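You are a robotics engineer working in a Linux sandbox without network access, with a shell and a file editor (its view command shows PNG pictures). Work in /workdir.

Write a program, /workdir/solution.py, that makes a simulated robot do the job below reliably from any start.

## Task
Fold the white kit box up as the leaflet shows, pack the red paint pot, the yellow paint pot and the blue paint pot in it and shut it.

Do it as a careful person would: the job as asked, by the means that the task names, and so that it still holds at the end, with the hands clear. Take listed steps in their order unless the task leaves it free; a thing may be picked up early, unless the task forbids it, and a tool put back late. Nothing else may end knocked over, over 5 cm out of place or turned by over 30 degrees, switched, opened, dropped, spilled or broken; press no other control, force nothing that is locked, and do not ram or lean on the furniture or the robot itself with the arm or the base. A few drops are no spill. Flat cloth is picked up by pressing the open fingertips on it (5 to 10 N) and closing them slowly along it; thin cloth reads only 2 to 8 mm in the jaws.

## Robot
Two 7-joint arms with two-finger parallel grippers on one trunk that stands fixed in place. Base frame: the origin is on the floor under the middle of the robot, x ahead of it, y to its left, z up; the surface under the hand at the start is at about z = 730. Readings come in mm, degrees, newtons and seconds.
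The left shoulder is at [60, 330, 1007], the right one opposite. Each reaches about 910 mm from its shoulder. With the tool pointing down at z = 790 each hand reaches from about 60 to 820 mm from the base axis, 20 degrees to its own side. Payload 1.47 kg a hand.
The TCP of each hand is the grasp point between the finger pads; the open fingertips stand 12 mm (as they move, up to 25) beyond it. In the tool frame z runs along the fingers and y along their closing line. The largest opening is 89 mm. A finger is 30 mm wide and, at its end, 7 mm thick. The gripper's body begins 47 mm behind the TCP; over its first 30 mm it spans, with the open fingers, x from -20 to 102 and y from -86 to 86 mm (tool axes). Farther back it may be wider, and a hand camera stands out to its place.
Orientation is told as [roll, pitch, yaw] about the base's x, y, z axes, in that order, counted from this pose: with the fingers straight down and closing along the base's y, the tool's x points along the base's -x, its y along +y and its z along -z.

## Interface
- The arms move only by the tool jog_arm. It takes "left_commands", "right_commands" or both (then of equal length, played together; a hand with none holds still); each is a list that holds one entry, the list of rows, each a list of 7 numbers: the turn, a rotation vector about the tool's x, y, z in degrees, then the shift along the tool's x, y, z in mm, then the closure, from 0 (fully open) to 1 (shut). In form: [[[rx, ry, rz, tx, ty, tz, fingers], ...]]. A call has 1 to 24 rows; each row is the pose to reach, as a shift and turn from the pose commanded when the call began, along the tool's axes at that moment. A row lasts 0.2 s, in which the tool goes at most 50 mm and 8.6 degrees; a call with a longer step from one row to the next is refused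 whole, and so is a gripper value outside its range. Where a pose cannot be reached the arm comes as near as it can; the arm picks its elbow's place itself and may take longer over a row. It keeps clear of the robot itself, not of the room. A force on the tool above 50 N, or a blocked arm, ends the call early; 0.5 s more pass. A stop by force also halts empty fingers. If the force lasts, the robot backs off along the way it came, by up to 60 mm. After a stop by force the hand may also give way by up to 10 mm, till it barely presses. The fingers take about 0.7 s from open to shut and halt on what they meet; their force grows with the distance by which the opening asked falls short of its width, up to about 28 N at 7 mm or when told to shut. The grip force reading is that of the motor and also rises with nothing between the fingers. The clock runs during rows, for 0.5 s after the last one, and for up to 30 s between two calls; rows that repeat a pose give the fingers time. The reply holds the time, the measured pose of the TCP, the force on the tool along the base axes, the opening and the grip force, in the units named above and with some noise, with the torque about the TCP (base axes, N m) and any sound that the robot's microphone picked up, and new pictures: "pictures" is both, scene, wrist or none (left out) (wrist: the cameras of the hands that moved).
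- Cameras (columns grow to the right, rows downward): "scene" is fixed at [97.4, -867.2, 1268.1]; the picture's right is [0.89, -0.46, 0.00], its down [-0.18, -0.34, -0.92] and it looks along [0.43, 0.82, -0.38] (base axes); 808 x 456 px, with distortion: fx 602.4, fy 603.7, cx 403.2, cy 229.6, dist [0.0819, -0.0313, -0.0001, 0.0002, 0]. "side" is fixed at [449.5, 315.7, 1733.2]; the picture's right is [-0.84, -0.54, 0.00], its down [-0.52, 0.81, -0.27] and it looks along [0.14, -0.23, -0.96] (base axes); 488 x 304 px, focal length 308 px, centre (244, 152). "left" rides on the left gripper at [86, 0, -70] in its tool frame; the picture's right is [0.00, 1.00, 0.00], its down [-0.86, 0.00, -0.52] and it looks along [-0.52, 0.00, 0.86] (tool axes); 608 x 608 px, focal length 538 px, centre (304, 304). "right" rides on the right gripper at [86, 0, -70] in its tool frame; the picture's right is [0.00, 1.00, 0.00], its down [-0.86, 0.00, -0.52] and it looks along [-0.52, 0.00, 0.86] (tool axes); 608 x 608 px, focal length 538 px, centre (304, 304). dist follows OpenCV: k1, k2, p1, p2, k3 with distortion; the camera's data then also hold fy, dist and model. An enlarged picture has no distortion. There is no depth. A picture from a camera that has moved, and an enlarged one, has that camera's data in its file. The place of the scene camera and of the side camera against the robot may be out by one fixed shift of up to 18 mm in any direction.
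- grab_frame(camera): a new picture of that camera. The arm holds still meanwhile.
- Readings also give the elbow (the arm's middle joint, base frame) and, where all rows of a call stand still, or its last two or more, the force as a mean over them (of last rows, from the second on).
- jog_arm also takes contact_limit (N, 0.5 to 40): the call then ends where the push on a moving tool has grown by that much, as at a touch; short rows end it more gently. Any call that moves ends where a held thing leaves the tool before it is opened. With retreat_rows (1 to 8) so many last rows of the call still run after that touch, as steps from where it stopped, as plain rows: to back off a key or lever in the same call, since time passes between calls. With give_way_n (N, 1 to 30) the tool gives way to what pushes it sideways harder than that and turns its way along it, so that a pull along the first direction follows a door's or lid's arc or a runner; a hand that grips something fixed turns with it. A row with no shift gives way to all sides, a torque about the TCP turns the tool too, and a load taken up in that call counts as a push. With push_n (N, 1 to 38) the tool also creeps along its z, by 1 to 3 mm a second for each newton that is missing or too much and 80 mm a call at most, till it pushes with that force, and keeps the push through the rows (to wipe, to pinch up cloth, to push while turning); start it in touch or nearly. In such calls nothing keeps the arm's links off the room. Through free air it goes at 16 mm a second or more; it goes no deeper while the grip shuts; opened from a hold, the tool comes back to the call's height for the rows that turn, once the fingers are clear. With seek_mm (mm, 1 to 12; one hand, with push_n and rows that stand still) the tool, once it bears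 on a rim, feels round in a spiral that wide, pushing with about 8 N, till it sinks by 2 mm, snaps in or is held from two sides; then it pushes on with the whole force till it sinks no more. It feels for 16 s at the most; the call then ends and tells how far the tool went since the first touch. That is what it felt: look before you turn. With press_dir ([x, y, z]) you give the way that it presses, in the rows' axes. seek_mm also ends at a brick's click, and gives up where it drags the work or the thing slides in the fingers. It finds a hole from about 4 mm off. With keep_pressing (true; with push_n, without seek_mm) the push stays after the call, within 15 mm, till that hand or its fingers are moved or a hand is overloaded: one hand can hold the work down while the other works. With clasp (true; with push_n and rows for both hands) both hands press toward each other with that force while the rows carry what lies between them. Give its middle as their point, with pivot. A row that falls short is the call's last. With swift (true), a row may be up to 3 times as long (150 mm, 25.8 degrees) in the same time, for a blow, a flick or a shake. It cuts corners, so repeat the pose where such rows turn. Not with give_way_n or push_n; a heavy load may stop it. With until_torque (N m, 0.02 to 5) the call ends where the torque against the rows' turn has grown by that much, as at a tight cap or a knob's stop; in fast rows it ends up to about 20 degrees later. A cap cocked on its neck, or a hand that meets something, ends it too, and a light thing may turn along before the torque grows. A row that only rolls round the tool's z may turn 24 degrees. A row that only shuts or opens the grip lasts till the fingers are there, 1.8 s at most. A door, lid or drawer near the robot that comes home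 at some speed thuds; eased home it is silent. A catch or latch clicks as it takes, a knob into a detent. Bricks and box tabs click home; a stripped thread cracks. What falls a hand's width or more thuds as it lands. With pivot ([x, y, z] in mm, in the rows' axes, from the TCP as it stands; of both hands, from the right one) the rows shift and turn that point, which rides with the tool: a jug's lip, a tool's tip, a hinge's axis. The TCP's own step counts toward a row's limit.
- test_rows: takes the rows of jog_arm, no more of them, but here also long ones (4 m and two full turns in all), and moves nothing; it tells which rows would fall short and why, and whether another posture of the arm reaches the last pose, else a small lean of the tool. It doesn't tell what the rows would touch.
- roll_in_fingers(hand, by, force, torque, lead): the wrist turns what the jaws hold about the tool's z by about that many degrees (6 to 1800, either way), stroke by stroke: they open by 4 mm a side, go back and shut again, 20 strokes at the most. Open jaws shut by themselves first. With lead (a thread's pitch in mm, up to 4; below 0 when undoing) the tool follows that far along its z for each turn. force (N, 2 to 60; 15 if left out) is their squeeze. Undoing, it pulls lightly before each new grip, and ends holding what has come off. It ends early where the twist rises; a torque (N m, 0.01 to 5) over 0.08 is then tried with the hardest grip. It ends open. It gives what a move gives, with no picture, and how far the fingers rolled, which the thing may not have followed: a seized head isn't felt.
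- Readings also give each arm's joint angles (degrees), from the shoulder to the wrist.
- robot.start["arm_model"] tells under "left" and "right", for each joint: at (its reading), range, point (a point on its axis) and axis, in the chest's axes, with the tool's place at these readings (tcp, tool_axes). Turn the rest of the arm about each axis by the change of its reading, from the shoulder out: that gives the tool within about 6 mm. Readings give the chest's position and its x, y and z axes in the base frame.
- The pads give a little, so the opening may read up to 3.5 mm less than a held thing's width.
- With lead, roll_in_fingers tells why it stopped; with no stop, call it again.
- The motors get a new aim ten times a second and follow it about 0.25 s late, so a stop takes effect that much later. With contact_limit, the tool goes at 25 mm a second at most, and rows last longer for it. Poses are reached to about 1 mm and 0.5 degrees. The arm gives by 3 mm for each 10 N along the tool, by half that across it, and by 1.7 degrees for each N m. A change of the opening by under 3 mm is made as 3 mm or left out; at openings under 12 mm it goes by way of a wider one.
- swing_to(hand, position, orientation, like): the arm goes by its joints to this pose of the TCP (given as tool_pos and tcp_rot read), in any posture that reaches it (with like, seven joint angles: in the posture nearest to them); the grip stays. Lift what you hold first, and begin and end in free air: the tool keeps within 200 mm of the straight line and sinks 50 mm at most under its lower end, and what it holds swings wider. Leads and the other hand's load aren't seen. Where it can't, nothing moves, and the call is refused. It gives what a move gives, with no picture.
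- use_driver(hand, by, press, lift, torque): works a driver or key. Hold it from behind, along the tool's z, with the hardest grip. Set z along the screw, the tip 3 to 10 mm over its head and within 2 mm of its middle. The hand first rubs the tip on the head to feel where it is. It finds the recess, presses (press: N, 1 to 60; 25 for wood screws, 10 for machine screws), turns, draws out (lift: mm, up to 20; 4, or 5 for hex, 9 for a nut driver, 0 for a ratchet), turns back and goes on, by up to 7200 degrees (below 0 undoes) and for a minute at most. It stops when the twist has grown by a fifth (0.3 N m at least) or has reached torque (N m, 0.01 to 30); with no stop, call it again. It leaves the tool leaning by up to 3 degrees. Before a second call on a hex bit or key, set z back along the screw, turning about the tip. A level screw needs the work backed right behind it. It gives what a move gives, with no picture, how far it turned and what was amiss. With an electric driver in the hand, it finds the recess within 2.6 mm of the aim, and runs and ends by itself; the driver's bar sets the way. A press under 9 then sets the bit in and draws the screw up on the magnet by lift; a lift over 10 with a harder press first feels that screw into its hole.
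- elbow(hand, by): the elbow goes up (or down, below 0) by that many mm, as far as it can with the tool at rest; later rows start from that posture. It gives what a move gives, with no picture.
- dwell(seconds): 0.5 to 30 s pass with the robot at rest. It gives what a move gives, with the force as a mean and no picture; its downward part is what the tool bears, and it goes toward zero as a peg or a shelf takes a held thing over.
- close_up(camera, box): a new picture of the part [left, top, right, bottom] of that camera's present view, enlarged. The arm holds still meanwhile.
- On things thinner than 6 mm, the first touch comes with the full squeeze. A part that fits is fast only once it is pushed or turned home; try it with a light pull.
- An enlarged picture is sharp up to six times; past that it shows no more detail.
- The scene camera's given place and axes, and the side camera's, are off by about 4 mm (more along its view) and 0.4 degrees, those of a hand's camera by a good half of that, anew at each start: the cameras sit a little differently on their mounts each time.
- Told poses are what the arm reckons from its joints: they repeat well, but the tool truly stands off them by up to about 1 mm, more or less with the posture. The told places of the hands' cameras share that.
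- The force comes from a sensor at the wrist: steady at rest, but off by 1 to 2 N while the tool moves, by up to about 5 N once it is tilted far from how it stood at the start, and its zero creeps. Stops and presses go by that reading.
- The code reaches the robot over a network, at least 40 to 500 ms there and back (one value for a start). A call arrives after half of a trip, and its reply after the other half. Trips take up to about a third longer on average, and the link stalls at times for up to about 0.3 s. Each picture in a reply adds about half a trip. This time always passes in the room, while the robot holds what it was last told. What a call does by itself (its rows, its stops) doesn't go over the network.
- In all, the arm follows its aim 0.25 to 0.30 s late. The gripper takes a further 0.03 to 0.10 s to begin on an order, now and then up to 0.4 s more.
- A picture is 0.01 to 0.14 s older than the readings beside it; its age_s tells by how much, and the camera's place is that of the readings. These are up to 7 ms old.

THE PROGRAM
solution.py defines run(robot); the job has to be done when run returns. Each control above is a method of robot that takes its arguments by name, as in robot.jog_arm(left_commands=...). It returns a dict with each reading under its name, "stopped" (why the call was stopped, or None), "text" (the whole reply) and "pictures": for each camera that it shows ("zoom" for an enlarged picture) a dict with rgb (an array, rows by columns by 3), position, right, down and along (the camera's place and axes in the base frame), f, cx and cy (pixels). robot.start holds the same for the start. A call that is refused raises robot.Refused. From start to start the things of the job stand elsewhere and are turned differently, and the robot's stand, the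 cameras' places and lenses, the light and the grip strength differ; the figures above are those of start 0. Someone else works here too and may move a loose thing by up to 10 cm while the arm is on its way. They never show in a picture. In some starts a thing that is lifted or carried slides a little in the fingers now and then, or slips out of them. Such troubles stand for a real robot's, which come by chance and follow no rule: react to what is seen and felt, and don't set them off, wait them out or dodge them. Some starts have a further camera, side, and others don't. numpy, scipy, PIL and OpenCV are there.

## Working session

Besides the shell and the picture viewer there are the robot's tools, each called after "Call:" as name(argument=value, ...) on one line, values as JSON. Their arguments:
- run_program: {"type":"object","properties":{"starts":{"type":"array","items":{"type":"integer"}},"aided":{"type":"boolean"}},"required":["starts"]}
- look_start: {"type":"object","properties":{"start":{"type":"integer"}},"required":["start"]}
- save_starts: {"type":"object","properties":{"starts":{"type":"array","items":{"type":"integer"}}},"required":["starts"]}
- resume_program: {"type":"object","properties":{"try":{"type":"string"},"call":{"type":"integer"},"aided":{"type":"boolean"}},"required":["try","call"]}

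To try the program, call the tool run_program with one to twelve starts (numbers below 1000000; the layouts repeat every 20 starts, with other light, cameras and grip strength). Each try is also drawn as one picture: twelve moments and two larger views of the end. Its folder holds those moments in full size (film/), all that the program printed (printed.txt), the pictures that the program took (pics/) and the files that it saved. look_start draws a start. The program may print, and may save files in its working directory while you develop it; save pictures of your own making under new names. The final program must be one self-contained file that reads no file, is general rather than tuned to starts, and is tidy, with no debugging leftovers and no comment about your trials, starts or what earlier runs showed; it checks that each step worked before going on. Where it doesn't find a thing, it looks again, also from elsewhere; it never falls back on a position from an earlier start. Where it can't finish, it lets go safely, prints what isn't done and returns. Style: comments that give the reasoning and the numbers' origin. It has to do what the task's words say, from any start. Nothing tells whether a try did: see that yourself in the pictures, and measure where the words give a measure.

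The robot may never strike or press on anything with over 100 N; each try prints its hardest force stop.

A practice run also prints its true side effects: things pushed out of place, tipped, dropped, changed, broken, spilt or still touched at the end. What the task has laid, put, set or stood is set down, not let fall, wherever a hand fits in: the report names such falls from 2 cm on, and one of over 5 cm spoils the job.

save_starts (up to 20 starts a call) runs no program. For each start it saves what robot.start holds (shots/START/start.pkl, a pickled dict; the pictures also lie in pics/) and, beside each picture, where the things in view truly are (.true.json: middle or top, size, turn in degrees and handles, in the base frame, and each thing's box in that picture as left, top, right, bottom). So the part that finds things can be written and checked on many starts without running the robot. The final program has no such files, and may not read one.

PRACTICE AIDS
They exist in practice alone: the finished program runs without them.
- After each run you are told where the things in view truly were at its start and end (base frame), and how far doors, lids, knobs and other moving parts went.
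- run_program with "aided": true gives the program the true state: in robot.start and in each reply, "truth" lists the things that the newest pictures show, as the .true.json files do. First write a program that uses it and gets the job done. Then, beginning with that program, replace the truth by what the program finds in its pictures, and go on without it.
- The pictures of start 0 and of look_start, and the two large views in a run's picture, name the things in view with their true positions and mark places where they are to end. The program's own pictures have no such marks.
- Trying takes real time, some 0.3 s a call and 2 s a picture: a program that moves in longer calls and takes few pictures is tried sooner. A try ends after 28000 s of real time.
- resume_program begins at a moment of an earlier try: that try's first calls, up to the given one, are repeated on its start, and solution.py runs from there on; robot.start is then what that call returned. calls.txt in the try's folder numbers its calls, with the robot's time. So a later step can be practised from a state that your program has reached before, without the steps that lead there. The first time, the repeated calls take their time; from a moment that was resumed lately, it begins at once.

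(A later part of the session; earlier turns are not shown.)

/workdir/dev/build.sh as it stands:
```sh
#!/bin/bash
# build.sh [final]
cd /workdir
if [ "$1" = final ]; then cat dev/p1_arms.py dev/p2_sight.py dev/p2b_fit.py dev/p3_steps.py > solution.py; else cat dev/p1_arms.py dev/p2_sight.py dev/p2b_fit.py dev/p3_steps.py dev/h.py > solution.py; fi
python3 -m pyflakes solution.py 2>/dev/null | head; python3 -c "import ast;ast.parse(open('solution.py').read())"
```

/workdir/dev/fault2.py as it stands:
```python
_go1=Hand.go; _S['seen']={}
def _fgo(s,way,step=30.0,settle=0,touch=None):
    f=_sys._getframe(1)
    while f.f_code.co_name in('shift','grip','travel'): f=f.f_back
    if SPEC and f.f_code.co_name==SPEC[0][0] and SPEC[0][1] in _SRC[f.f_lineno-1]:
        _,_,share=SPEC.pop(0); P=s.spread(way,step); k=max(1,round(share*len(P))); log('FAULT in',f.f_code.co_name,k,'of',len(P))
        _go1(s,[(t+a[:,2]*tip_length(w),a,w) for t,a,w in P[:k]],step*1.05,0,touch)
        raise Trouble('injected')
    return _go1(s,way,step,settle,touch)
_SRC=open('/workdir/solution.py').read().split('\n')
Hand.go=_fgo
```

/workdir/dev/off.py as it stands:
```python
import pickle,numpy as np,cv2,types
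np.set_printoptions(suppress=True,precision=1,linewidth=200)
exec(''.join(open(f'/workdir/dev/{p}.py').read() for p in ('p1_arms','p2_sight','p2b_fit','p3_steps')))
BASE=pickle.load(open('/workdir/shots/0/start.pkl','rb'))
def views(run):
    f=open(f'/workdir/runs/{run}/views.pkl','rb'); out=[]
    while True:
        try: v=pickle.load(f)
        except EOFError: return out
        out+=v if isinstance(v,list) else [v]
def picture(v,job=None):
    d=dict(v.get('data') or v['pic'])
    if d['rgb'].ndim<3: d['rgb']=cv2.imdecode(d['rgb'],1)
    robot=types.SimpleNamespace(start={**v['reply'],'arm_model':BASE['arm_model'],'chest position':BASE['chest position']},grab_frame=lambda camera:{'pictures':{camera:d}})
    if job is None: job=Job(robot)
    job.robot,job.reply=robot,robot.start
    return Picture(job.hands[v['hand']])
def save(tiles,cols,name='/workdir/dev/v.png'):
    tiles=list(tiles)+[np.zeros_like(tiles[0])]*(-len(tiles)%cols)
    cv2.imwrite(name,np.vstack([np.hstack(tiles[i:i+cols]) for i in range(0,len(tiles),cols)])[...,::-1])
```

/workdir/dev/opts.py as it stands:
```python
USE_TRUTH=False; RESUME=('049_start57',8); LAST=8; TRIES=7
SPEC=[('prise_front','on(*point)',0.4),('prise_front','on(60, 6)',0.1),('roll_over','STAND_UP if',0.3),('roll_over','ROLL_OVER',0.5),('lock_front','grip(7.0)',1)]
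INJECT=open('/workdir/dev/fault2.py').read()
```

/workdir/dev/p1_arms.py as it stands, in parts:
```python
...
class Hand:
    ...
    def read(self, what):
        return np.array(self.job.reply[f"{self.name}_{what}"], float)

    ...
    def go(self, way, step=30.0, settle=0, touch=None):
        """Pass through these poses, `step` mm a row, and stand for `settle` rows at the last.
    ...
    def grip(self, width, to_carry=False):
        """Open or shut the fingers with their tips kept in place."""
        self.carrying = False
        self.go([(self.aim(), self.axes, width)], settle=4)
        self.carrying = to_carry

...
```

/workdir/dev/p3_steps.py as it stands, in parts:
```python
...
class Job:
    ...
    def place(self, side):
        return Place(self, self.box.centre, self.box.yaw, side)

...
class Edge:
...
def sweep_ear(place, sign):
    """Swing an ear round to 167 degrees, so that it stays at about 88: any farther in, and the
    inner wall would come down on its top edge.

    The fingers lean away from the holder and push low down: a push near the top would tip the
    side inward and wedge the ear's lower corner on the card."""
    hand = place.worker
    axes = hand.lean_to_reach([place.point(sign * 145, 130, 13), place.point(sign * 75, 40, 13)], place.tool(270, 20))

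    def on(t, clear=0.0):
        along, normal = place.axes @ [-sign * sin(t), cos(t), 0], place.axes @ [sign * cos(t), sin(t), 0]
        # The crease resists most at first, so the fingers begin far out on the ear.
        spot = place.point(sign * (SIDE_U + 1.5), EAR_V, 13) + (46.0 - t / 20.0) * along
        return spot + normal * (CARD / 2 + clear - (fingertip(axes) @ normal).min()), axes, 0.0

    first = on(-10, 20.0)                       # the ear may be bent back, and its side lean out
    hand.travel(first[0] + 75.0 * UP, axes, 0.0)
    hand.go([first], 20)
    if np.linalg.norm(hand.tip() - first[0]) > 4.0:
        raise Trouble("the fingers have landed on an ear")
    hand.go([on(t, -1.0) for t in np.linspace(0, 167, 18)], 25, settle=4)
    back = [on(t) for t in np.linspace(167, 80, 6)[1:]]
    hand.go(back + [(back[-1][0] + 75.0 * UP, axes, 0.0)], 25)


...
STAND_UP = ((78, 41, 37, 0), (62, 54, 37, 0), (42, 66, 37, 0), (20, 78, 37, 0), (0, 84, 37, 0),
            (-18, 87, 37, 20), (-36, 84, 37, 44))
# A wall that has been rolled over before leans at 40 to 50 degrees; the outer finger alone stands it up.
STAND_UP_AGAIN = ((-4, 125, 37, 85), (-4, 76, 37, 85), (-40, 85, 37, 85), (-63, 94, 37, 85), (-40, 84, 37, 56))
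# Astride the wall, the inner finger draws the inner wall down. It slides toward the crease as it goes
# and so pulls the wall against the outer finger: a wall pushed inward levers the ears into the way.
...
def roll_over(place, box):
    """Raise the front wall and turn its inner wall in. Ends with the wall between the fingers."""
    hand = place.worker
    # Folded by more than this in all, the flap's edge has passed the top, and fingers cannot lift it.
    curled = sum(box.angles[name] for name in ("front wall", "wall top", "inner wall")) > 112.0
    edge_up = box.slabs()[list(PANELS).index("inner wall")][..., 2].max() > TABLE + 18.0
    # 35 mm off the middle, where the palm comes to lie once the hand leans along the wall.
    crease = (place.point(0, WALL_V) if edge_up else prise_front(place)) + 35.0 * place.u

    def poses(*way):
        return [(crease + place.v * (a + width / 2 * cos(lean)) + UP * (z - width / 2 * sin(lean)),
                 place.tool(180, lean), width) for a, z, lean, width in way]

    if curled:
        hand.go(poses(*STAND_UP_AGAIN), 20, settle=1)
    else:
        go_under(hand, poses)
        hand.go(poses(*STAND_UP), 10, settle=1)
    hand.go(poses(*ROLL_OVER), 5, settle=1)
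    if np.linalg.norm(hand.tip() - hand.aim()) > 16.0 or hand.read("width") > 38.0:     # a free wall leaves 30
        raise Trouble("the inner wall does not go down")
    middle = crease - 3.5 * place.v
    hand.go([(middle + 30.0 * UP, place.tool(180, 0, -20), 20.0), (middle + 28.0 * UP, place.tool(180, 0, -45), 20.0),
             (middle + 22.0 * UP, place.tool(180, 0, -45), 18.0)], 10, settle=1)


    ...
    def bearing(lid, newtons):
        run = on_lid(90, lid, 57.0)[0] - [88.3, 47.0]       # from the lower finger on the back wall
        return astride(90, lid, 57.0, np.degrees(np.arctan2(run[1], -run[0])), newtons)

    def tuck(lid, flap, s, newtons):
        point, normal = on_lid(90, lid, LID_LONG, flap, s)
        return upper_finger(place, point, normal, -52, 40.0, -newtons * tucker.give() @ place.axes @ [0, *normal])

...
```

```bash
cd /workdir && grep -E "STEP|TROUBLE|LOOK|FAULT|FAILED|DONE|NOTE" runs/054_start57/log.txt | cut -c1-200; grep -n "STAND_UP" solution.py
```

```text
STEP 8 fold and lock the front wall call 155 t 343.4
LOOK 158 (565.0,188.0,0.5) NS=76 FS=76 NBE=86 FBE=87 NFE=89 FFE=85 err [ 0.4 -0. ] 0.0 
LOOK 163 (565.0,188.0,0.5) NS=76 FS=76 NBE=86 FBE=87 NFE=89 FFE=85 err [ 0.2 -0. ] 0.0 
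LOOK 173 (565.0,187.0,0.3) NS=85 FS=83 NBE=86 FBE=87 NFE=89 FFE=85 err [-0.9  0.3] -0.0 NS:85 FS:82 
FAULT in prise_front 4 of 11
TROUBLE injected
STEP 8 fold and lock the front wall call 185 t 402.9
LOOK 188 (564.0,188.0,0.5) NS=85 FS=83 NBE=86 FBE=87 NFE=89 FFE=85 err [-0.5 -0.3] -0.2 FW:5 WT:0 IW:0 
LOOK 192 (564.0,188.0,0.3) NS=85 FS=83 NBE=86 FBE=87 NFE=89 FFE=85 err [-0.3  0.1] 0.1 
LOOK 193 (564.0,188.0,0.3) NS=85 FS=83 NBE=86 FBE=87 NFE=89 FFE=85 err [-0.3  0.1] 0.1 
FAULT in prise_front 1 of 8
TROUBLE injected
STEP 8 fold and lock the front wall call 206 t 442.1
LOOK 209 (563.0,188.0,0.5) NS=85 FS=83 NBE=86 FBE=87 NFE=89 FFE=85 err [-1.1 -0.4] 0.0 FW:0 WT:31 IW:0 
LOOK 213 (563.0,188.0,0.5) NS=85 FS=83 NBE=86 FBE=87 NFE=89 FFE=85 WT=31 err [-0.8 -0.6] 0.0 
LOOK 214 (563.0,188.0,0.5) NS=85 FS=83 NBE=86 FBE=87 NFE=89 FFE=85 WT=31 err [-0.8 -0.6] 0.0 
  NOTE heard: click, click
LOOK 239 (564.0,190.0,0.3) NS=89 FS=89 NBE=86 FBE=87 NFE=90 FFE=90 FW=90 WT=84 IW=95 err [-0.5 -0.5] 0.1 FW:90 NS:89 FS:89 
DONE t 516.5
1107:STAND_UP = ((78, 41, 37, 0), (62, 54, 37, 0), (42, 66, 37, 0), (20, 78, 37, 0), (0, 84, 37, 0),
1110:STAND_UP_AGAIN = ((-4, 125, 37, 85), (-4, 76, 37, 85), (-40, 85, 37, 85), (-63, 94, 37, 85), (-40, 84, 37, 56))
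1147:        hand.go(poses(*STAND_UP_AGAIN), 20, settle=1)
1150:        hand.go(poses(*STAND_UP), 10, settle=1)
```

```bash
cd /workdir && cat > dev/opts.py <<'E'
USE_TRUTH=False; RESUME=('049_start57',8); LAST=8; TRIES=7
SPEC=[('roll_over','*STAND_UP)',0.75),('roll_over','ROLL_OVER',0.5),('roll_over','ROLL_OVER',0.75),('lock_front','grip(7.0)',1)]
INJECT=open('/workdir/dev/fault2.py').read()
E
dev/build.sh
```

```text
(no output)
```

Call:
resume_program(try="049_start57", call=155, aided=true)

```text
start 57: the program ran to its end; ended at 677 s after 138 calls; force stops 0; side effects: kit box is still touched; kit box front is still touched; kit box roll is still touched; kit box inner is still touched; picture: runs/055_start57/film.png
truly, at the start (base frame, mm): white kit box middle [600.0, 121.0, 731.0], turned 22.0 degrees; red paint pot middle [633.0, -173.0, 744.0], turned 177.0 degrees; white kit box inside top [600.0, 123.0, 733.0], turned 22.0 degrees; yellow paint pot middle [536.0, -196.0, 744.0], turned -168.0 degrees; blue paint pot middle [714.0, -263.0, 744.0], turned -14.0 degrees; white kit box left back ear middle [444.0, 180.0, 731.0], turned to 0.0 degrees (shut 90.0, open 0.0); white kit box left side middle [486.0, 76.0, 731.0], turned to 0.0 degrees (shut 90.0, open 0.0); white kit box left lid wing middle [413.0, 289.0, 731.0], turned to 0.0 degrees (shut 90.0, open 0.0); white kit box back wall middle [558.0, 227.0, 731.0], turned to -0.0 degrees (shut 90.0, open 0.0); white kit box lid middle [518.0, 327.0, 731.0], turned to -0.0 degrees (shut 90.0, open 0.0); white kit box left front ear middle [528.0, -29.0, 731.0], turned to -0.0 degrees (shut 90.0, open 0.0); white kit box lid flap middle [480.0, 423.0, 731.0],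 turned to 0.0 degrees (shut 90.0, open 0.0); white kit box right back ear middle [673.0, 272.0, 731.0], turned to 0.0 degrees (shut 90.0, open 0.0); white kit box front wall middle [642.0, 16.0, 731.0], turned to -0.0 degrees (shut 90.0, open 0.0); white kit box right lid wing middle [622.0, 372.0, 731.0], turned to 0.0 degrees (shut 90.0, open 0.0); white kit box right side middle [715.0, 167.0, 731.0], turned to 0.0 degrees (shut 90.0, open 0.0)
truly, at the end (base frame, mm): white kit box middle [557.0, 184.0, 731.0], turned -2.0 degrees; red paint pot middle [633.0, -173.0, 744.0], turned 177.0 degrees; white kit box inside top [557.0, 186.0, 733.0], turned -2.0 degrees; yellow paint pot middle [536.0, -196.0, 744.0], turned -168.0 degrees; blue paint pot middle [714.0, -263.0, 744.0], turned -14.0 degrees; white kit box right front ear middle [626.0, 96.0, 763.0], turned to 86.7 degrees (shut 90.0, open 0.0); white kit box wall top middle [553.0, 86.0, 787.0], turned to 6.5 degrees (shut 90.0, open 0.0); white kit box inner wall middle [554.0, 110.0, 799.0], turned to 76.2 degrees (shut 90.0, open 0.0); white kit box front wall middle [553.0, 92.0, 758.0], turned to 77.6 degrees (shut 90.0, open 0.0); white kit box back wall middle [562.0, 297.0, 732.0], turned to 0.2 degrees (shut 90.0, open 0.0); white kit box left back ear middle [491.0, 272.0, 760.0], turned to 85.5 degrees (shut 90.0, open 0.0); white kit box right back ear middle [633.0, 266.0, 763.0], turned to 86.5 degrees (shut 90.0, open 0.0); white kit box right side middle [658.0, 180.0, 758.0], turned to 80.0 degrees (shut 90.0, open 0.0); white kit box left front ear middle [484.0, 103.0, 761.0], turned to 89.0 degrees (shut 90.0, open 0.0); white kit box left side middle [458.0, 188.0, 758.0], turned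 to 84.8 degrees (shut 90.0, open 0.0); white kit box lid middle [566.0, 405.0, 732.0], turned to -0.2 degrees (shut 90.0, open 0.0)
truly, parts that move: white kit box left back ear turns from 90 (shut) to 0 (open) degrees: 0 at the start, 0 to 85.8 on the way, 85.5 at the end; white kit box left side turns from 90 (shut) to 0 (open) degrees: 0 at the start, 0 to 88.3 on the way, 84.8 at the end; white kit box left lid wing turns from 90 (shut) to 0 (open) degrees: 0 at the start, 0 to 0 on the way, -0 at the end; white kit box back wall turns from 90 (shut) to 0 (open) degrees: -0 at the start, -0 to 0.5 on the way, 0.2 at the end; white kit box lid turns from 90 (shut) to 0 (open) degrees: -0 at the start, -0.5 to -0 on the way, -0.2 at the end; white kit box left front ear turns from 90 (shut) to 0 (open) degrees: -0 at the start, -0 to 97.6 on the way, 89 at the end; white kit box lid flap turns from 90 (shut) to 0 (open) degrees: 0 at the start, 0 to 0 on the way, 0 at the end; white kit box right back ear turns from 90 (shut) to 0 (open) degrees: 0 at the start, 0 to 86.8 on the way, 86.5 at the end
Could not fold and lock the front wall: injected.
Could not fold and lock the front wall: injected.
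Could not fold and lock the front wall: injected.
Could not fold and lock the front wall: the inner wall does not go down.
Could not fold and lock the front wall: the inner wall does not go down.
Could not fold and lock the front wall: the inner wall does not go down.
Could not fold and lock the front wall: the inner wall does not go down.
```

```bash
cd /workdir && grep -E "STEP|TROUBLE|LOOK|FAULT|FAILED|DONE|NOTE" runs/055_start57/log.txt | cut -c1-200
```

```text
STEP 8 fold and lock the front wall call 155 t 343.4
LOOK 158 (565.0,188.0,0.5) NS=76 FS=76 NBE=86 FBE=87 NFE=89 FFE=85 err [ 0.4 -0. ] 0.0 
LOOK 163 (566.0,188.0,0.5) NS=76 FS=76 NBE=86 FBE=87 NFE=89 FFE=85 err [-1.   0.2] 0.0 
LOOK 173 (565.0,187.0,0.5) NS=85 FS=83 NBE=86 FBE=87 NFE=89 FFE=85 err [-0.8  0.5] -0.1 NS:85 FS:82 
FAULT in roll_over 13 of 17
TROUBLE injected
STEP 8 fold and lock the front wall call 190 t 420.1
LOOK 193 (564.0,188.0,0.5) NS=85 FS=82 NBE=86 FBE=87 NFE=89 FFE=85 FW=33 err [-0.3 -0.8] -0.1 FW:37 WT:8 IW:13 
LOOK 197 (564.0,188.0,0.5) NS=85 FS=82 NBE=86 FBE=87 NFE=89 FFE=85 FW=33 WT=3 IW=13 err [-0.5 -0.6] -0.1 
LOOK 198 (564.0,188.0,0.5) NS=85 FS=82 NBE=86 FBE=87 NFE=89 FFE=85 FW=33 WT=3 IW=13 err [-0.5 -0.6] -0.1 
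FAULT in roll_over 8 of 17
  NOTE stopped in row 8 (right hand): the held thing left the tool; the commanded pose is now the measured one [-1.6, 0.6, 4.8] [-0.2, -2.1, 2.5]
TROUBLE injected
STEP 8 fold and lock the front wall call 210 t 462.2
LOOK 213 (563.0,187.0,0.3) NS=85 FS=82 NBE=86 FBE=87 NFE=89 FFE=85 FW=50 WT=4 IW=40 err [-0.8  0. ] 0.2 FW:51 WT:3 IW:42 
LOOK 217 (563.0,187.0,0.5) NS=85 FS=82 NBE=86 FBE=87 NFE=89 FFE=85 FW=50 WT=4 IW=40 err [-0.3 -0. ] -0.1 
LOOK 218 (563.0,187.0,0.5) NS=85 FS=82 NBE=86 FBE=87 NFE=89 FFE=85 FW=50 WT=4 IW=40 err [-0.2  0. ] -0.1 
FAULT in roll_over 13 of 17
TROUBLE injected
STEP 8 fold and lock the front wall call 228 t 509.7
LOOK 231 (562.0,187.0,0.5) NS=85 FS=82 NBE=86 FBE=87 NFE=89 FFE=85 FW=51 WT=4 IW=57 err [-0.3 -0.2] -0.1 FW:45 WT:87 IW:71 MISFIT
LOOK 235 (563.0,187.0,0.3) NS=85 FS=82 NBE=86 FBE=87 NFE=89 FFE=85 FW=51 WT=4 IW=57 err [-0.8 -0. ] 0.1 
LOOK 236 (563.0,187.0,0.3) NS=85 FS=82 NBE=86 FBE=87 NFE=89 FFE=85 FW=51 WT=4 IW=57 err [-0.8 -0. ] 0.1 
TROUBLE the inner wall does not go down
STEP 8 fold and lock the front wall call 243 t 543.4
LOOK 246 (562.0,187.0,0.5) NS=85 FS=81 NBE=86 FBE=87 NFE=89 FFE=85 FW=51 WT=5 IW=57 err [-0.1 -0.4] -0.1 FW:45 WT:86 IW:70 MISFIT
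LOOK 250 NONE TRUE (563.0,187.0,0.3) NS=85 FS=81 NBE=86 FBE=87 NFE=89 FFE=85 FW=51 WT=5 IW=57
LOOK 252 (563.0,187.0,0.3) NS=85 FS=81 NBE=86 FBE=87 NFE=89 FFE=85 FW=51 WT=5 IW=57 err [-1.7  0.1] 0.1 FW:46 WT:85 IW:69 BW:1 LID:2 LF:0 NS:85 NBE:86 NFE:87 NW:0 FS:80 FBE:86 FFE:84 FWG:1 MISFIT
LOOK 258 NONE TRUE (559.0,184.0,-1.8) NS=85 FS=83 NBE=86 FBE=87 NFE=89 FFE=85 FW=40 WT=4 IW=57 FWG=1
LOOK 260 (559.0,184.0,-1.8) NS=85 FS=83 NBE=86 FBE=87 NFE=89 FFE=85 FW=40 WT=4 IW=57 FWG=1 err [-1.2 -2.6] 0.2 FW:37 WT:50 IW:50 BW:3 LID:1 LF:0 NS:84 NBE:67 NFE:91 NW:20 FS:82 FBE:82 FFE:88 FWG:1 MIS
TROUBLE the inner wall does not go down
STEP 8 fold and lock the front wall call 268 t 617.8
LOOK 271 (558.0,184.0,-2.0) NS=85 FS=82 NBE=86 FBE=87 NFE=89 FFE=85 FW=51 WT=5 IW=57 NW=20 FWG=1 err [ 0.3 -1.1] 0.0 FW:47 WT:88 IW:73 MISFIT
LOOK 275 (559.0,184.0,-1.8) NS=85 FS=82 NBE=86 FBE=87 NFE=89 FFE=85 FW=51 WT=5 IW=57 NW=20 FWG=1 err [-0.8 -1.1] -0.2 
LOOK 276 (559.0,184.0,-1.8) NS=85 FS=82 NBE=86 FBE=87 NFE=89 FFE=85 FW=51 WT=4 IW=57 NW=20 FWG=1 err [-0.9 -1.1] -0.2 
TROUBLE the inner wall does not go down
STEP 8 fold and lock the front wall call 283 t 651.4
LOOK 286 (557.0,184.0,-2.3) NS=85 FS=81 NBE=86 FBE=86 NFE=89 FFE=85 FW=51 WT=5 IW=57 NW=20 FWG=1 err [ 0.6 -1.2] 0.3 FW:47 WT:87 IW:72 MISFIT
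LOOK 290 (558.0,184.0,-2.0) NS=85 FS=81 NBE=86 FBE=86 NFE=89 FFE=85 FW=51 WT=5 IW=57 NW=20 FWG=1 err [-0.1 -1.1] 0.0 
LOOK 291 (558.0,184.0,-2.0) NS=85 FS=81 NBE=86 FBE=86 NFE=89 FFE=85 FW=51 WT=5 IW=57 NW=20 FWG=1 err [-0.1 -1.1] 0.0 
TROUBLE the inner wall does not go down
FAILED fold and lock the front wall
```

```bash
cd /workdir && grep -E "^ (19[89]|20[0-3]|21[89]|22[0-3]|23[6-9]|24[0-3]) " runs/055_start57/log.txt | cut -c1-200; ls runs/055_start57/film | head -20; cd dev; cat > t18.py <<'E'
from t3 import *
V=views('055_start57'); T=[]
for v in V:
    if v['call'] in (213,231,235,246):
        p=picture(v); T.append(p.rgb.astype(np.uint8))
save(T,2)
E
python3 t18.py
```

```text
 199 r _fgo<go_under [  33.2 -212.4   12.2] F [ 0.5  0.  -0.2] w 0.0 q [100  50 -31]  32.8 3.2 25.7 88.9 85.1
 200 r _fgo<go_under [  32.9 -188.2    5. ] F [ 0.5 -0.4 -0.3] w 0.0 q [ 98  48 -30]  32.8 3.2 25.7 88.9 85.1
 201 r _fgo<go_under [  32.7 -174.6   31.6] F [ 0.4 -0.1 -0.4] w 0.0 q [ 98  49 -26]  32.8 3.2 25.7 88.9 85.1
 202 r _fgo<roll_over [ 33.2 -66.9  74.1] F [-0.6 -4.2  2.6] w 44.5 q [ 86  47 -10]  90.9 11.1 42.4 97.6 93.7
 219 r _fgo<go_under [  35.2 -215.2   11.2] F [ 0.4 -0.1 -0.2] w 0.0 q [100  50 -32]  50.0 4.5 40.0 89.0 85.0
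 220 r _fgo<go_under [  35.7 -190.7    4.7] F [ 0.5 -0.2 -0.4] w 0.0 q [ 98  48 -30]  50.0 4.4 39.9 89.0 85.0
 221 r _fgo<go_under [  35.5 -176.4   30.1] F [ 0.3 -0.2 -0.3] w 0.0 q [ 98  49 -26]  50.0 4.4 39.9 89.0 85.0
 222 r _fgo<roll_over [ 35.6 -68.8  70.5] F [ 0.8 -1.2  1.8] w 44.0 q [ 86  48 -11]  90.3 7.1 50.8 90.1 90.5
 223 r _fgo<roll_over [ 35.8 -69.   34. ] F [-1.7  1.1  7.7] w 40.0 q [74 53 11]  89.5 14.3 106.9 89.5 89.5
 237 r _fgo<roll_over [ 35.1 -71.1  63.1] F [-1.3 -3.4 -0.4] w 60.8 q [ 86  48 -12]  78.9 0.4 64.3 89.0 87.4
 238 r _fgo<roll_over [ 35.9 -79.6  21.8] F [ 3.2  0.2 -0.6] w 48.8 q [56 69 25]  77.3 7.0 76.6 89.0 86.9
 239 r _fgo<unpinch [ 35.7 -79.1  24.9] F [0.1 0.  0.5] w 73.9 q [56 68 25] 
 240 r _fgo<unpinch [ 35.3 -78.8  96.5] F [-0.2  0.4 -0.6] w 73.9 q [53 75 26] 
 241 r _fgo<unpinch [ 35.2 -78.9  96.5] F [-0.2  0.3 -0.5] w 73.9 q [53 75 26] 
 242 l _fgo<unpress [ 0.6 49.1 16.7] F [ 0.3 -0.3 -0.1] w 0.0 q [119  46 -43] 
 243 l _fgo<let_go [-2.2 84.7 77.4] F [ 0.1 -0.4 -0.2] w 0.0 q [119  53 -38] 
00_343s.png
01_364s.png
02_385s.png
03_431s.png
04_455s.png
05_481s.png
06_507s.png
07_535s.png
08_575s.png
09_639s.png
10_677s.png
11_677s.png
```

View /workdir/dev/v.png

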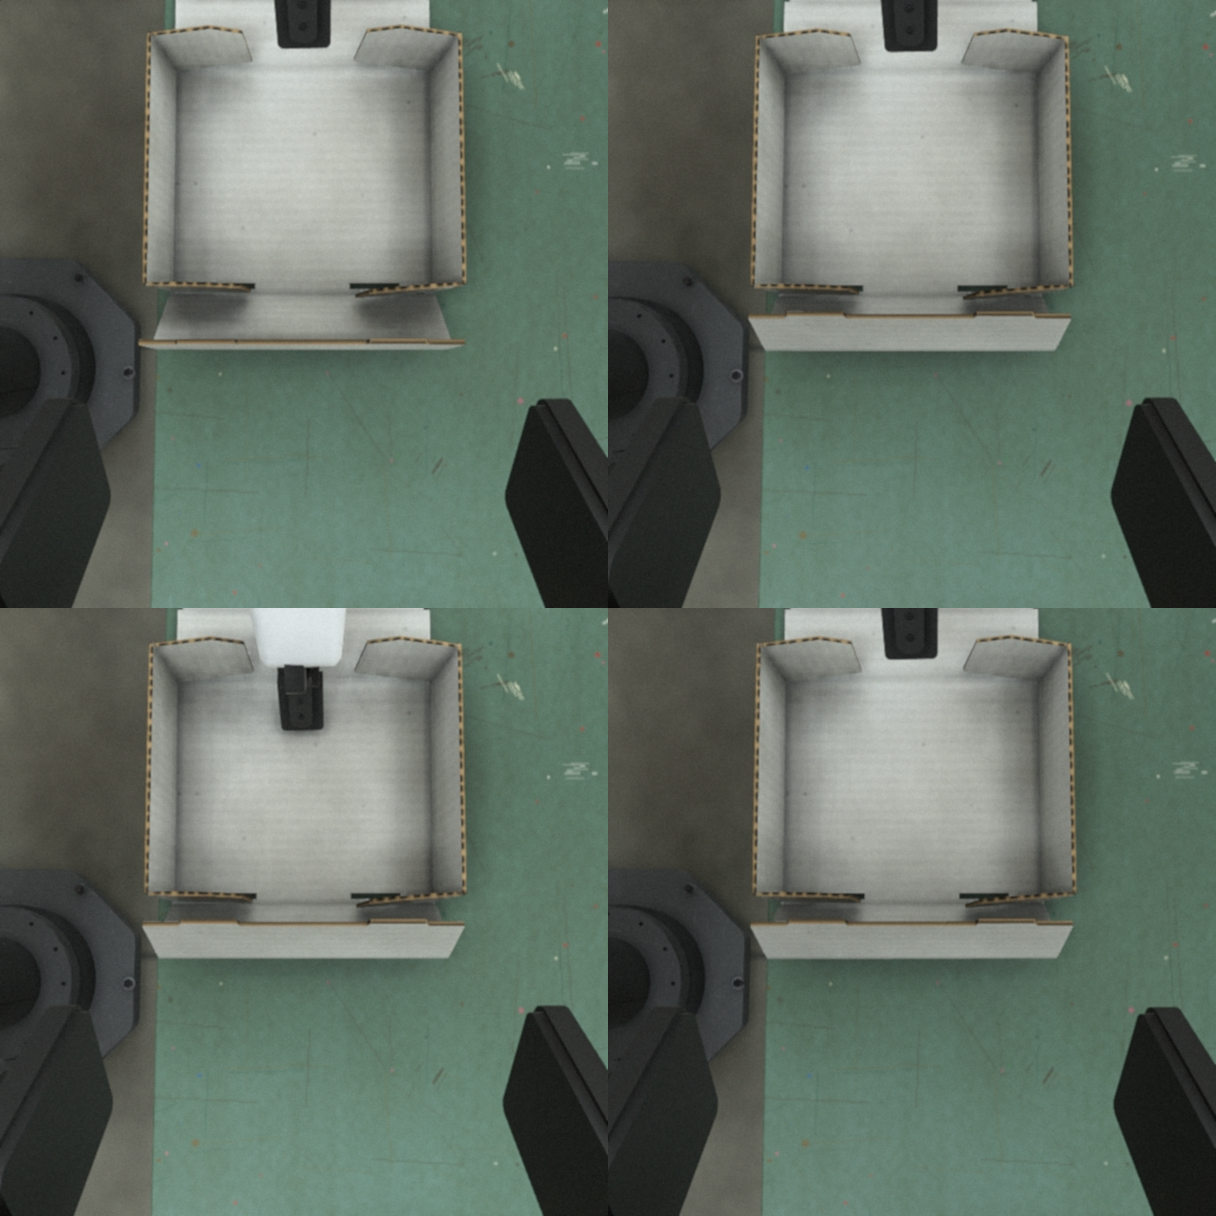

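```bash
cd /workdir && python3 - <<'E'
p='dev/p3_steps.py'; s=open(p).read()
s=s.replace("""# A wall that has been rolled over before leans at 40 to 50 degrees; the outer finger alone stands it up.
STAND_UP_AGAIN = ((-4, 125, 37, 85), (-4, 76, 37, 85), (-40, 85, 37, 85), (-63, 94, 37, 85), (-40, 84, 37, 56))
""","""# A wall that has been up before leans at about 50 degrees. The outer finger stands it up, while the
# inner one pushes the inner wall ahead of it, or passes over it if that is curled down.
STAND_UP_AGAIN = ((80, 125, 37, 85), (80, 68, 37, 85), (45, 68, 37, 85), (0, 82, 37, 85), (-34, 82, 37, 85),
                  (-43, 77, 37, 59))
""")
s=s.replace("""    hand = place.worker
    # Folded by more than this in all, the flap's edge has passed the top, and fingers cannot lift it.
    curled = sum(box.angles[name] for name in ("front wall", "wall top", "inner wall")) > 112.0
""","""    hand = place.worker
""")
s=s.replace("""    if curled:
        hand.go(poses(*STAND_UP_AGAIN), 20, settle=1)
""","""    if sum(box.angles[name] for name in ("front wall", "wall top", "inner wall")) > 80.0:
        hand.go(poses(*STAND_UP_AGAIN), 12, settle=1)
""")
open(p,'w').write(s)
E
cat > dev/opts.py <<'E'
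USE_TRUTH=False; RESUME=('049_start57',8); LAST=8; TRIES=7
SPEC=[('roll_over','ROLL_OVER',0.5),('roll_over','ROLL_OVER',0.75),('roll_over','ROLL_OVER',1),('lock_front','grip(7.0)',1)]
INJECT=open('/workdir/dev/fault2.py').read()
E
dev/build.sh
```

```text
(no output)
```

Call:
resume_program(try="049_start57", call=155, aided=true)

```text
start 57: the program ran to its end; ended at 621 s after 121 calls; force stops 0; side effects: none; picture: runs/056_start57/film.png
truly, at the start (base frame, mm): white kit box middle [600.0, 121.0, 731.0], turned 22.0 degrees; red paint pot middle [633.0, -173.0, 744.0], turned 177.0 degrees; white kit box inside top [600.0, 123.0, 733.0], turned 22.0 degrees; yellow paint pot middle [536.0, -196.0, 744.0], turned -168.0 degrees; blue paint pot middle [714.0, -263.0, 744.0], turned -14.0 degrees; white kit box left back ear middle [444.0, 180.0, 731.0], turned to 0.0 degrees (shut 90.0, open 0.0); white kit box left side middle [486.0, 76.0, 731.0], turned to 0.0 degrees (shut 90.0, open 0.0); white kit box left lid wing middle [413.0, 289.0, 731.0], turned to 0.0 degrees (shut 90.0, open 0.0); white kit box back wall middle [558.0, 227.0, 731.0], turned to -0.0 degrees (shut 90.0, open 0.0); white kit box lid middle [518.0, 327.0, 731.0], turned to -0.0 degrees (shut 90.0, open 0.0); white kit box left front ear middle [528.0, -29.0, 731.0], turned to -0.0 degrees (shut 90.0, open 0.0); white kit box lid flap middle [480.0, 423.0, 731.0], turned to 0.0 degrees (shut 90.0, open 0.0); white kit box right back ear middle [673.0, 272.0, 731.0], turned to 0.0 degrees (shut 90.0, open 0.0); white kit box front wall middle [642.0, 16.0, 731.0], turned to -0.0 degrees (shut 90.0, open 0.0); white kit box right lid wing middle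 [622.0, 372.0, 731.0], turned to 0.0 degrees (shut 90.0, open 0.0); white kit box right side middle [715.0, 167.0, 731.0], turned to 0.0 degrees (shut 90.0, open 0.0)
truly, at the end (base frame, mm): white kit box middle [561.0, 187.0, 732.0], turned 0.0 degrees; red paint pot middle [633.0, -173.0, 744.0], turned 177.0 degrees; white kit box inside top [561.0, 189.0, 733.0], turned 0.0 degrees; yellow paint pot middle [536.0, -196.0, 744.0], turned -168.0 degrees; blue paint pot middle [714.0, -263.0, 744.0], turned -14.0 degrees; white kit box left back ear middle [493.0, 272.0, 759.0], turned to 85.5 degrees (shut 90.0, open 0.0); white kit box right back ear middle [628.0, 272.0, 759.0], turned to 86.5 degrees (shut 90.0, open 0.0); white kit box back wall middle [560.0, 300.0, 732.0], turned to -0.0 degrees (shut 90.0, open 0.0); white kit box left side middle [464.0, 187.0, 758.0], turned to 89.0 degrees (shut 90.0, open 0.0); white kit box right side middle [658.0, 187.0, 758.0], turned to 89.0 degrees (shut 90.0, open 0.0); white kit box wall top middle [561.0, 104.0, 785.0], turned to 85.2 degrees (shut 90.0, open 0.0); white kit box inner wall middle [561.0, 107.0, 759.0], turned to 94.0 degrees (shut 90.0, open 0.0); white kit box front wall middle [561.0, 100.0, 758.0], turned to 89.5 degrees (shut 90.0, open 0.0); white kit box left front ear middle [493.0, 104.0, 759.0], turned to 89.6 degrees (shut 90.0, open 0.0); white kit box right front ear middle [629.0, 104.0, 759.0], turned to 89.6 degrees (shut 90.0, open 0.0); white kit box lid middle [560.0, 408.0, 731.0], turned to 0.0 degrees (shut 90.0, open 0.0)
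truly, parts that move: white kit box left back ear turns from 90 (shut) to 0 (open) degrees: 0 at the start, 0 to 85.8 on the way, 85.5 at the end; white kit box left side turns from 90 (shut) to 0 (open) degrees: 0 at the start, 0 to 89 on the way, 89 at the end; white kit box left lid wing turns from 90 (shut) to 0 (open) degrees: 0 at the start, 0 to 0 on the way, 0 at the end; white kit box back wall turns from 90 (shut) to 0 (open) degrees: -0 at the start, -1.1 to 0.4 on the way, -0 at the end; white kit box lid turns from 90 (shut) to 0 (open) degrees: -0 at the start, -0.4 to 0.1 on the way, 0 at the end; white kit box left front ear turns from 90 (shut) to 0 (open) degrees: -0 at the start, -0 to 96.3 on the way, 89.6 at the end; white kit box lid flap turns from 90 (shut) to 0 (open) degrees: 0 at the start, 0 to 0 on the way, 0 at the end; white kit box right back ear turns from 90 (shut) to 0 (open) degrees: 0 at the start, 0 to 86.8 on the way, 86.5 at the end
Could not fold and lock the front wall: injected.
Could not fold and lock the front wall: injected.
Could not fold and lock the front wall: injected.
Could not fold and lock the front wall: injected.
```

```bash
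cd /workdir && grep -E "STEP|TROUBLE|LOOK|FAULT|FAILED|DONE|NOTE|roll_over" runs/056_start57/log.txt | cut -c1-170
```

```text
STEP 8 fold and lock the front wall call 155 t 343.4
LOOK 158 (565.0,188.0,0.5) NS=76 FS=76 NBE=86 FBE=87 NFE=89 FFE=85 err [ 0.3 -0. ] 0.0 
LOOK 163 (565.0,188.0,0.5) NS=76 FS=76 NBE=86 FBE=87 NFE=89 FFE=85 err [0.3 0.2] 0.0 
LOOK 173 (565.0,188.0,0.5) NS=85 FS=83 NBE=86 FBE=87 NFE=89 FFE=85 err [-0.7 -0.3] -0.1 NS:85 FS:82 
 187 r _fgo<roll_over [ 33.3 -67.3  74.3] F [-1.1 -4.   3.6] w 44.5 q [ 86  47 -10]  90.8 9.4 44.2 96.3 93.2
FAULT in roll_over 8 of 17
 188 r _fgo<roll_over [ 33.6 -62.8  45.2] F [ 1.3 -0.5  4.1] w 60.8 q [ 84  46 -12]  90.6 13.7 73.2 92.9 91.5
TROUBLE injected
STEP 8 fold and lock the front wall call 193 t 425.2
LOOK 196 (564.0,188.0,0.3) NS=85 FS=82 NBE=86 FBE=87 NFE=89 FFE=85 FW=48 WT=3 IW=36 err [-0.5 -0.4] 0.3 FW:31 WT:61 IW:23 MISFIT
LOOK 200 (564.0,188.0,0.3) NS=85 FS=82 NBE=86 FBE=87 NFE=89 FFE=85 FW=48 WT=3 IW=36 err [-0.4 -0.4] 0.4 
LOOK 201 (564.0,188.0,0.3) NS=85 FS=82 NBE=86 FBE=87 NFE=89 FFE=85 FW=48 WT=3 IW=36 err [-0.4 -0.4] 0.4 
 203 r _fgo<roll_over [ 33.  -64.9  60.5] F [-0.1 -1.8  1.2] w 58.9 q [ 85  48 -12]  90.6 9.7 59.3 91.8 91.2
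FAULT in roll_over 11 of 15
 204 r _fgo<roll_over [ 34.9 -68.8  36. ] F [-1.1 -2.8  7.1] w 39.2 q [74 53 10]  90.6 12.7 105.8 91.7 91.0
TROUBLE injected
STEP 8 fold and lock the front wall call 209 t 464.5
LOOK 212 (562.0,187.0,0.3) NS=85 FS=82 NBE=86 FBE=87 NFE=89 FFE=85 FW=51 WT=3 IW=56 err [-0.7  0.2] 0.0 FW:44 WT:87 IW:71 MISFIT
LOOK 216 (562.0,187.0,0.5) NS=85 FS=82 NBE=86 FBE=87 NFE=89 FFE=85 FW=50 WT=3 IW=56 err [-0.6 -0.2] -0.2 
LOOK 217 (562.0,187.0,0.5) NS=85 FS=82 NBE=86 FBE=87 NFE=89 FFE=85 FW=50 WT=3 IW=56 err [-0.5 -0.3] -0.2 
 219 r _fgo<roll_over [ 32.8 -65.5  59.7] F [ 1.5 -1.7 -0.9] w 58.9 q [ 86  48 -13]  87.3 5.2 69.1 89.2 89.1
FAULT in roll_over 15 of 15
 220 r _fgo<roll_over [ 33.3 -70.7  33.1] F [2.3 4.2 6.9] w 35.2 q [57 68 25]  89.5 18.7 112.3 89.6 89.5
TROUBLE injected
STEP 8 fold and lock the front wall call 225 t 500.9
LOOK 228 (560.0,186.0,0.3) NS=85 FS=83 NBE=86 FBE=87 NFE=89 FFE=85 FW=51 WT=5 IW=64 err [-1.  -0.2] -0.1 FW:45 WT:48 IW:27 MISFIT
LOOK 233 (560.0,186.0,0.3) NS=85 FS=83 NBE=86 FBE=87 NFE=89 FFE=85 FW=51 WT=5 IW=64 err [-1. -0.] 0.0 
LOOK 234 (560.0,186.0,0.3) NS=85 FS=83 NBE=86 FBE=87 NFE=89 FFE=85 FW=51 WT=5 IW=64 err [-1.  -0.1] 0.0 
 236 r _fgo<roll_over [ 32.4 -65.4  58.9] F [ 0.8 -2.6 -2.1] w 59.5 q [ 87  50 -14]  86.7 6.2 69.3 89.1 89.0
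 237 r _fgo<roll_over [ 33.4 -73.4  32.8] F [1.6 1.4 6.4] w 30.1 q [58 68 24]  89.6 21.4 115.9 89.6 89.5
 238 r _fgo<roll_over [ 33.5 -78.4  31.6] F [-3.5 -0.5 15.5] w 19.5 q [102   8  34]  89.9 42.0 120.2 89.6 89.6
FAULT in lock_front 1 of 1
TROUBLE injected
STEP 8 fold and lock the front wall call 245 t 548.3
LOOK 248 (559.0,186.0,0.3) NS=85 FS=83 NBE=86 FBE=87 NFE=89 FFE=85 FW=52 WT=30 IW=71 err [-0.7 -0.5] 0.0 FW:50 WT:39 IW:56 MISFIT
LOOK 252 (559.0,186.0,0.3) NS=85 FS=83 NBE=86 FBE=87 NFE=89 FFE=85 FW=52 WT=30 IW=71 err [-0.6 -0.6] 0.1 
LOOK 253 (559.0,186.0,0.3) NS=85 FS=83 NBE=86 FBE=87 NFE=89 FFE=85 FW=52 WT=30 IW=71 err [-0.6 -0.6] 0.1 
 255 r _fgo<roll_over [ 32.2 -65.5  59.5] F [ 0.6 -2.7 -2.2] w 59.5 q [ 87  51 -14]  86.3 30.2 71.1 89.1 88.9
 256 r _fgo<roll_over [ 33.8 -73.1  33. ] F [-0.6 -0.8  7.3] w 30.7 q [58 70 23]  89.0 30.0 107.0 89.5 89.4
 257 r _fgo<roll_over [ 33.1 -78.4  35. ] F [-6.2 -1.6 18.4] w 20.0 q [102  10  30]  89.4 47.1 112.9 89.6 89.6
  NOTE heard: click, click
LOOK 276 (561.0,187.0,0.3) NS=89 FS=89 NBE=86 FBE=86 NFE=90 FFE=90 FW=90 WT=85 IW=94 err [-0.9 -0.2] -0.1 FW:90 NS:89 FS:89 
DONE t 620.6
```

```bash
cd /workdir && for d in runs/052_start* runs/051*; do echo $d $(grep -E "^STEP 16" $d/log.txt | head -1) $(ls $d/state16.pkl 2>/dev/null); done; grep -E "FAULT|TROUBLE" -A0 runs/052_start{20,23,27,30,36,39}/log.txt | grep -E "lid" | cut -c1-160
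```

```text
runs/052_start20 STEP 16 shut the lid call 568 t 1183.7 runs/052_start20/state16.pkl
runs/052_start23
runs/052_start27 STEP 16 shut the lid call 505 t 1066.6 runs/052_start27/state16.pkl
runs/052_start30
runs/052_start36 STEP 16 shut the lid call 552 t 1149.3 runs/052_start36/state16.pkl
runs/052_start39 STEP 16 shut the lid call 490 t 1060.2 runs/052_start39/state16.pkl
runs/051_start55
runs/052_start20/log.txt:FAULT in ['shift', 'press_wall', 'raise_lid', 'shut_lid'] 1 of 2
runs/052_start23/log.txt:FAULT in ['grip', 'pinch', 'pinch_front', 'slide'] 1 of 1
runs/052_start27/log.txt:FAULT in ['grip', 'unpinch', 'slide', 'placed'] 1 of 1
runs/052_start27/log.txt:FAULT in ['shift', 'shut_lid', 'placed', 'f'] 2 of 2
runs/052_start36/log.txt:FAULT in ['shut_lid', 'placed', 'f', 'run'] 2 of 6
runs/052_start39/log.txt:FAULT in ['grip', 'pinch', 'pinch_front', 'slide'] 1 of 1
runs/052_start39/log.txt:FAULT in ['shut_lid', 'placed', 'f', 'run'] 1 of 5
```

```bash
cd /workdir && cat > dev/opts.py <<'E'
USE_TRUTH=False; RESUME=('052_start39',16); LAST=16; TRIES=8
SPEC=[('raise_lid','for wall in range(20',0.4),('shut_lid','hand.go([first]',0.6),('shut_lid','tuck(66, 45',1),('shut_lid','bearing(72',1),('shut_lid','bearing(83',0.5)]
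INJECT=open('/workdir/dev/fault2.py').read()
E
dev/build.sh; sed -n 488,493p runs/052_start39/calls.txt | cut -c1-120
```

```text
488 1060.2 s jog_arm
489 1060.4 s grab_frame
490 1061.2 s grab_frame
491 1064.1 s jog_arm
492 1068.9 s jog_arm
493 1069.1 s grab_frame
```

Call:
resume_program(try="052_start39", call=490, aided=true)

```text
start 39: the program ran to its end; ended at 1422 s after 135 calls; force stops 0; side effects: none; picture: runs/057_start39/film.png
truly, at the start (base frame, mm): white kit box middle [550.0, 205.0, 731.0], turned -8.0 degrees; red paint pot middle [594.0, -119.0, 744.0], turned -5.0 degrees; white kit box inside top [550.0, 207.0, 733.0], turned -8.0 degrees; yellow paint pot middle [692.0, -222.0, 744.0], turned -132.0 degrees; blue paint pot middle [710.0, -22.0, 744.0], turned 99.0 degrees; white kit box back wall middle [566.0, 317.0, 731.0], turned to -0.0 degrees (shut 90.0, open 0.0); white kit box right side middle [672.0, 188.0, 731.0], turned to 0.0 degrees (shut 90.0, open 0.0); white kit box right back ear middle [688.0, 299.0, 731.0], turned to 0.0 degrees (shut 90.0, open 0.0); white kit box front wall middle [534.0, 93.0, 731.0], turned to -0.0 degrees (shut 90.0, open 0.0); white kit box left side middle [428.0, 223.0, 731.0], turned to 0.0 degrees (shut 90.0, open 0.0); white kit box right front ear middle [656.0, 76.0, 731.0], turned to -0.0 degrees (shut 90.0, open 0.0); white kit box left back ear middle [444.0, 334.0, 731.0], turned to 0.0 degrees (shut 90.0, open 0.0); white kit box wall top middle [530.0, 63.0, 731.0], turned to -0.0 degrees (shut 90.0, open 0.0); white kit box lid middle [581.0, 424.0, 731.0], turned to 0.0 degrees (shut 90.0, open 0.0); white kit box inner wall middle [525.0, 34.0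, 731.0], turned to -0.0 degrees (shut 90.0, open 0.0); white kit box left front ear middle [412.0, 111.0, 731.0], turned to -0.0 degrees (shut 90.0, open 0.0)
truly, at the end (base frame, mm): white kit box middle [516.0, 43.0, 731.0], turned 0.0 degrees; red paint pot middle [563.0, 70.0, 747.0], turned -16.0 degrees; white kit box inside top [516.0, 44.0, 733.0], turned 0.0 degrees; yellow paint pot middle [469.0, 71.0, 747.0], turned -129.0 degrees; blue paint pot middle [516.0, 18.0, 747.0], turned 90.0 degrees; white kit box left front ear middle [449.0, -41.0, 758.0], turned to 89.6 degrees (shut 90.0, open 0.0); white kit box wall top middle [517.0, -41.0, 785.0], turned to 87.9 degrees (shut 90.0, open 0.0); white kit box front wall middle [517.0, -44.0, 758.0], turned to 89.5 degrees (shut 90.0, open 0.0); white kit box inner wall middle [517.0, -37.0, 759.0], turned to 91.4 degrees (shut 90.0, open 0.0); white kit box lid flap middle [517.0, -32.0, 757.0], turned to 85.4 degrees (shut 90.0, open 0.0); white kit box left side middle [420.0, 42.0, 758.0], turned to 89.6 degrees (shut 90.0, open 0.0); white kit box left lid wing middle [426.0, 47.0, 761.0], turned to 94.7 degrees (shut 90.0, open 0.0); white kit box lid middle [516.0, 50.0, 782.0], turned to 94.3 degrees (shut 90.0, open 0.0); white kit box right front ear middle [584.0, -41.0, 758.0], turned to 89.6 degrees (shut 90.0, open 0.0); white kit box left back ear middle [449.0, 126.0, 758.0], turned to 89.5 degrees (shut 90.0, open 0.0); white kit box right lid wing middle [607.0, 47.0, 761.0], turned to 95.3 degrees (shut 90.0, open 0.0)
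truly, parts that move: white kit box back wall turns from 90 (shut) to 0 (open) degrees: -0 at the start, -1.5 to 90.5 on the way, 87.7 at the end; white kit box right side turns from 90 (shut) to 0 (open) degrees: 0 at the start, 0 to 140.4 on the way, 89.6 at the end; white kit box right back ear turns from 90 (shut) to 0 (open) degrees: 0 at the start, -11.8 to 164.3 on the way, 89.5 at the end; white kit box front wall turns from 90 (shut) to 0 (open) degrees: -0 at the start, -0.1 to 90.5 on the way, 89.5 at the end; white kit box left side turns from 90 (shut) to 0 (open) degrees: 0 at the start, 0 to 143.8 on the way, 89.6 at the end; white kit box right front ear turns from 90 (shut) to 0 (open) degrees: -0 at the start, -11.8 to 160.3 on the way, 89.6 at the end; white kit box left back ear turns from 90 (shut) to 0 (open) degrees: 0 at the start, -21.1 to 161.8 on the way, 89.5 at the end; white kit box wall top turns from 90 (shut) to 0 (open) degrees: -0 at the start, -0 to 88.5 on the way, 87.9 at the end
Could not shut the lid: injected.
Could not shut the lid: injected.
Could not shut the lid: injected.
Could not shut the lid: injected.
Could not shut the lid: injected.
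```

```bash
cd /workdir && grep -E "STEP|TROUBLE|LOOK|FAULT|FAILED|DONE|NOTE|CLOSE" runs/057_start39/log.txt | cut -c1-200
```

```text
STEP 16 shut the lid call 490 t 1060.2
LOOK 493 (516.0,27.0,1.0) NS=89 FS=89 NBE=86 FBE=84 NFE=90 FFE=90 FW=90 WT=83 IW=96 NW=96 FWG=95 LF=54 err [-0.3  0.3] 0.2 
FAULT in raise_lid 9 of 23
TROUBLE injected
STEP 16 shut the lid call 505 t 1094.3
LOOK 508 NONE TRUE (515.0,12.0,1.3) NS=89 FS=89 NBE=86 FBE=86 NFE=90 FFE=90 FW=90 WT=81 IW=98 BW=11 NW=96 FWG=95 LF=54
LOOK 510 (515.0,12.0,1.3) NS=89 FS=89 NBE=86 FBE=86 NFE=90 FFE=90 FW=90 WT=81 IW=98 BW=11 LID=-3 NW=96 FWG=95 LF=55 err [0.7 1.5] 0.0 FW:89 WT:86 IW:93 BW:7 LID:0 LF:58 NS:88 NBE:84 NFE:90 NW:95 FS:89
LOOK 538 (516.0,13.0,1.0) NS=89 FS=89 NBE=86 FBE=88 NFE=90 FFE=90 FW=90 WT=88 IW=91 BW=36 NW=95 FWG=96 LF=54 err [ 1.2 -5.8] -0.1 BW:38 LID:4 MISFIT
LOOK 540 (516.0,13.0,1.0) NS=89 FS=89 NBE=86 FBE=88 NFE=90 FFE=90 FW=90 WT=88 IW=91 BW=38 LID=12 NW=95 FWG=96 LF=54 err [ 1.2 -5.8] -0.1 MISFIT
FAULT in shut_lid 21 of 35
TROUBLE injected
STEP 16 shut the lid call 546 t 1200.8
LOOK 549 NONE TRUE (516.0,13.0,1.0) NS=89 FS=89 NBE=84 FBE=85 NFE=90 FFE=90 FW=90 WT=88 IW=91 BW=55 LID=12 NW=95 FWG=96 LF=54
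LOOK 551 (516.0,13.0,1.0) NS=89 FS=89 NBE=86 FBE=88 NFE=90 FFE=90 FW=90 WT=88 IW=91 BW=35 LID=56 NW=95 FWG=96 LF=54 err [0.3 3.7] 0.0 FW:87 WT:85 IW:93 BW:7 LID:42 LF:51 NS:89 NBE:84 NFE:90 NW:90 FS:8
FAULT in shut_lid 9 of 9
TROUBLE injected
STEP 16 shut the lid call 559 t 1245.8
LOOK 562 NONE TRUE (517.0,14.0,1.0) NS=89 FS=89 NBE=86 FBE=88 NFE=90 FFE=90 FW=90 WT=88 IW=91 BW=55 LID=30 NW=90 FWG=90 LF=55
LOOK 564 (517.0,14.0,1.3) NS=89 FS=89 NBE=86 FBE=88 NFE=90 FFE=90 FW=90 WT=88 IW=91 BW=40 LID=56 NW=90 FWG=90 LF=55 err [-0.6  3.3] 0.1 FW:87 WT:84 IW:93 BW:8 LID:65 LF:52 NS:90 NBE:85 NFE:90 NW:88 FS
FAULT in shut_lid 2 of 2
TROUBLE injected
STEP 16 shut the lid call 580 t 1303.6
LOOK 583 (517.0,30.0,1.0) NS=89 FS=89 NBE=85 FBE=86 NFE=90 FFE=90 FW=89 WT=88 IW=91 BW=55 LID=81 NW=95 FWG=96 LF=92 err [-0.2  3.9] -0.3 BW:84 LID:83 MISFIT
FAULT in shut_lid 2 of 5
TROUBLE injected
STEP 16 shut the lid call 602 t 1354.2
LOOK 605 (517.0,40.0,0.0) NS=89 FS=89 NBE=85 FBE=86 NFE=90 FFE=90 FW=90 WT=88 IW=91 BW=55 LID=92 NW=95 FWG=95 LF=88 err [-0.1  3.4] 0.2 BW:88 LID:93 
LOOK 625 (516.0,43.0,0.0) NS=90 FS=88 NBE=90 FBE=86 NFE=90 FFE=90 FW=90 WT=88 IW=91 BW=55 LID=94 NW=95 FWG=95 LF=85 err [1.8 1.4] 0.6 BW:89 LID:96 
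DONE t 1421.8
```

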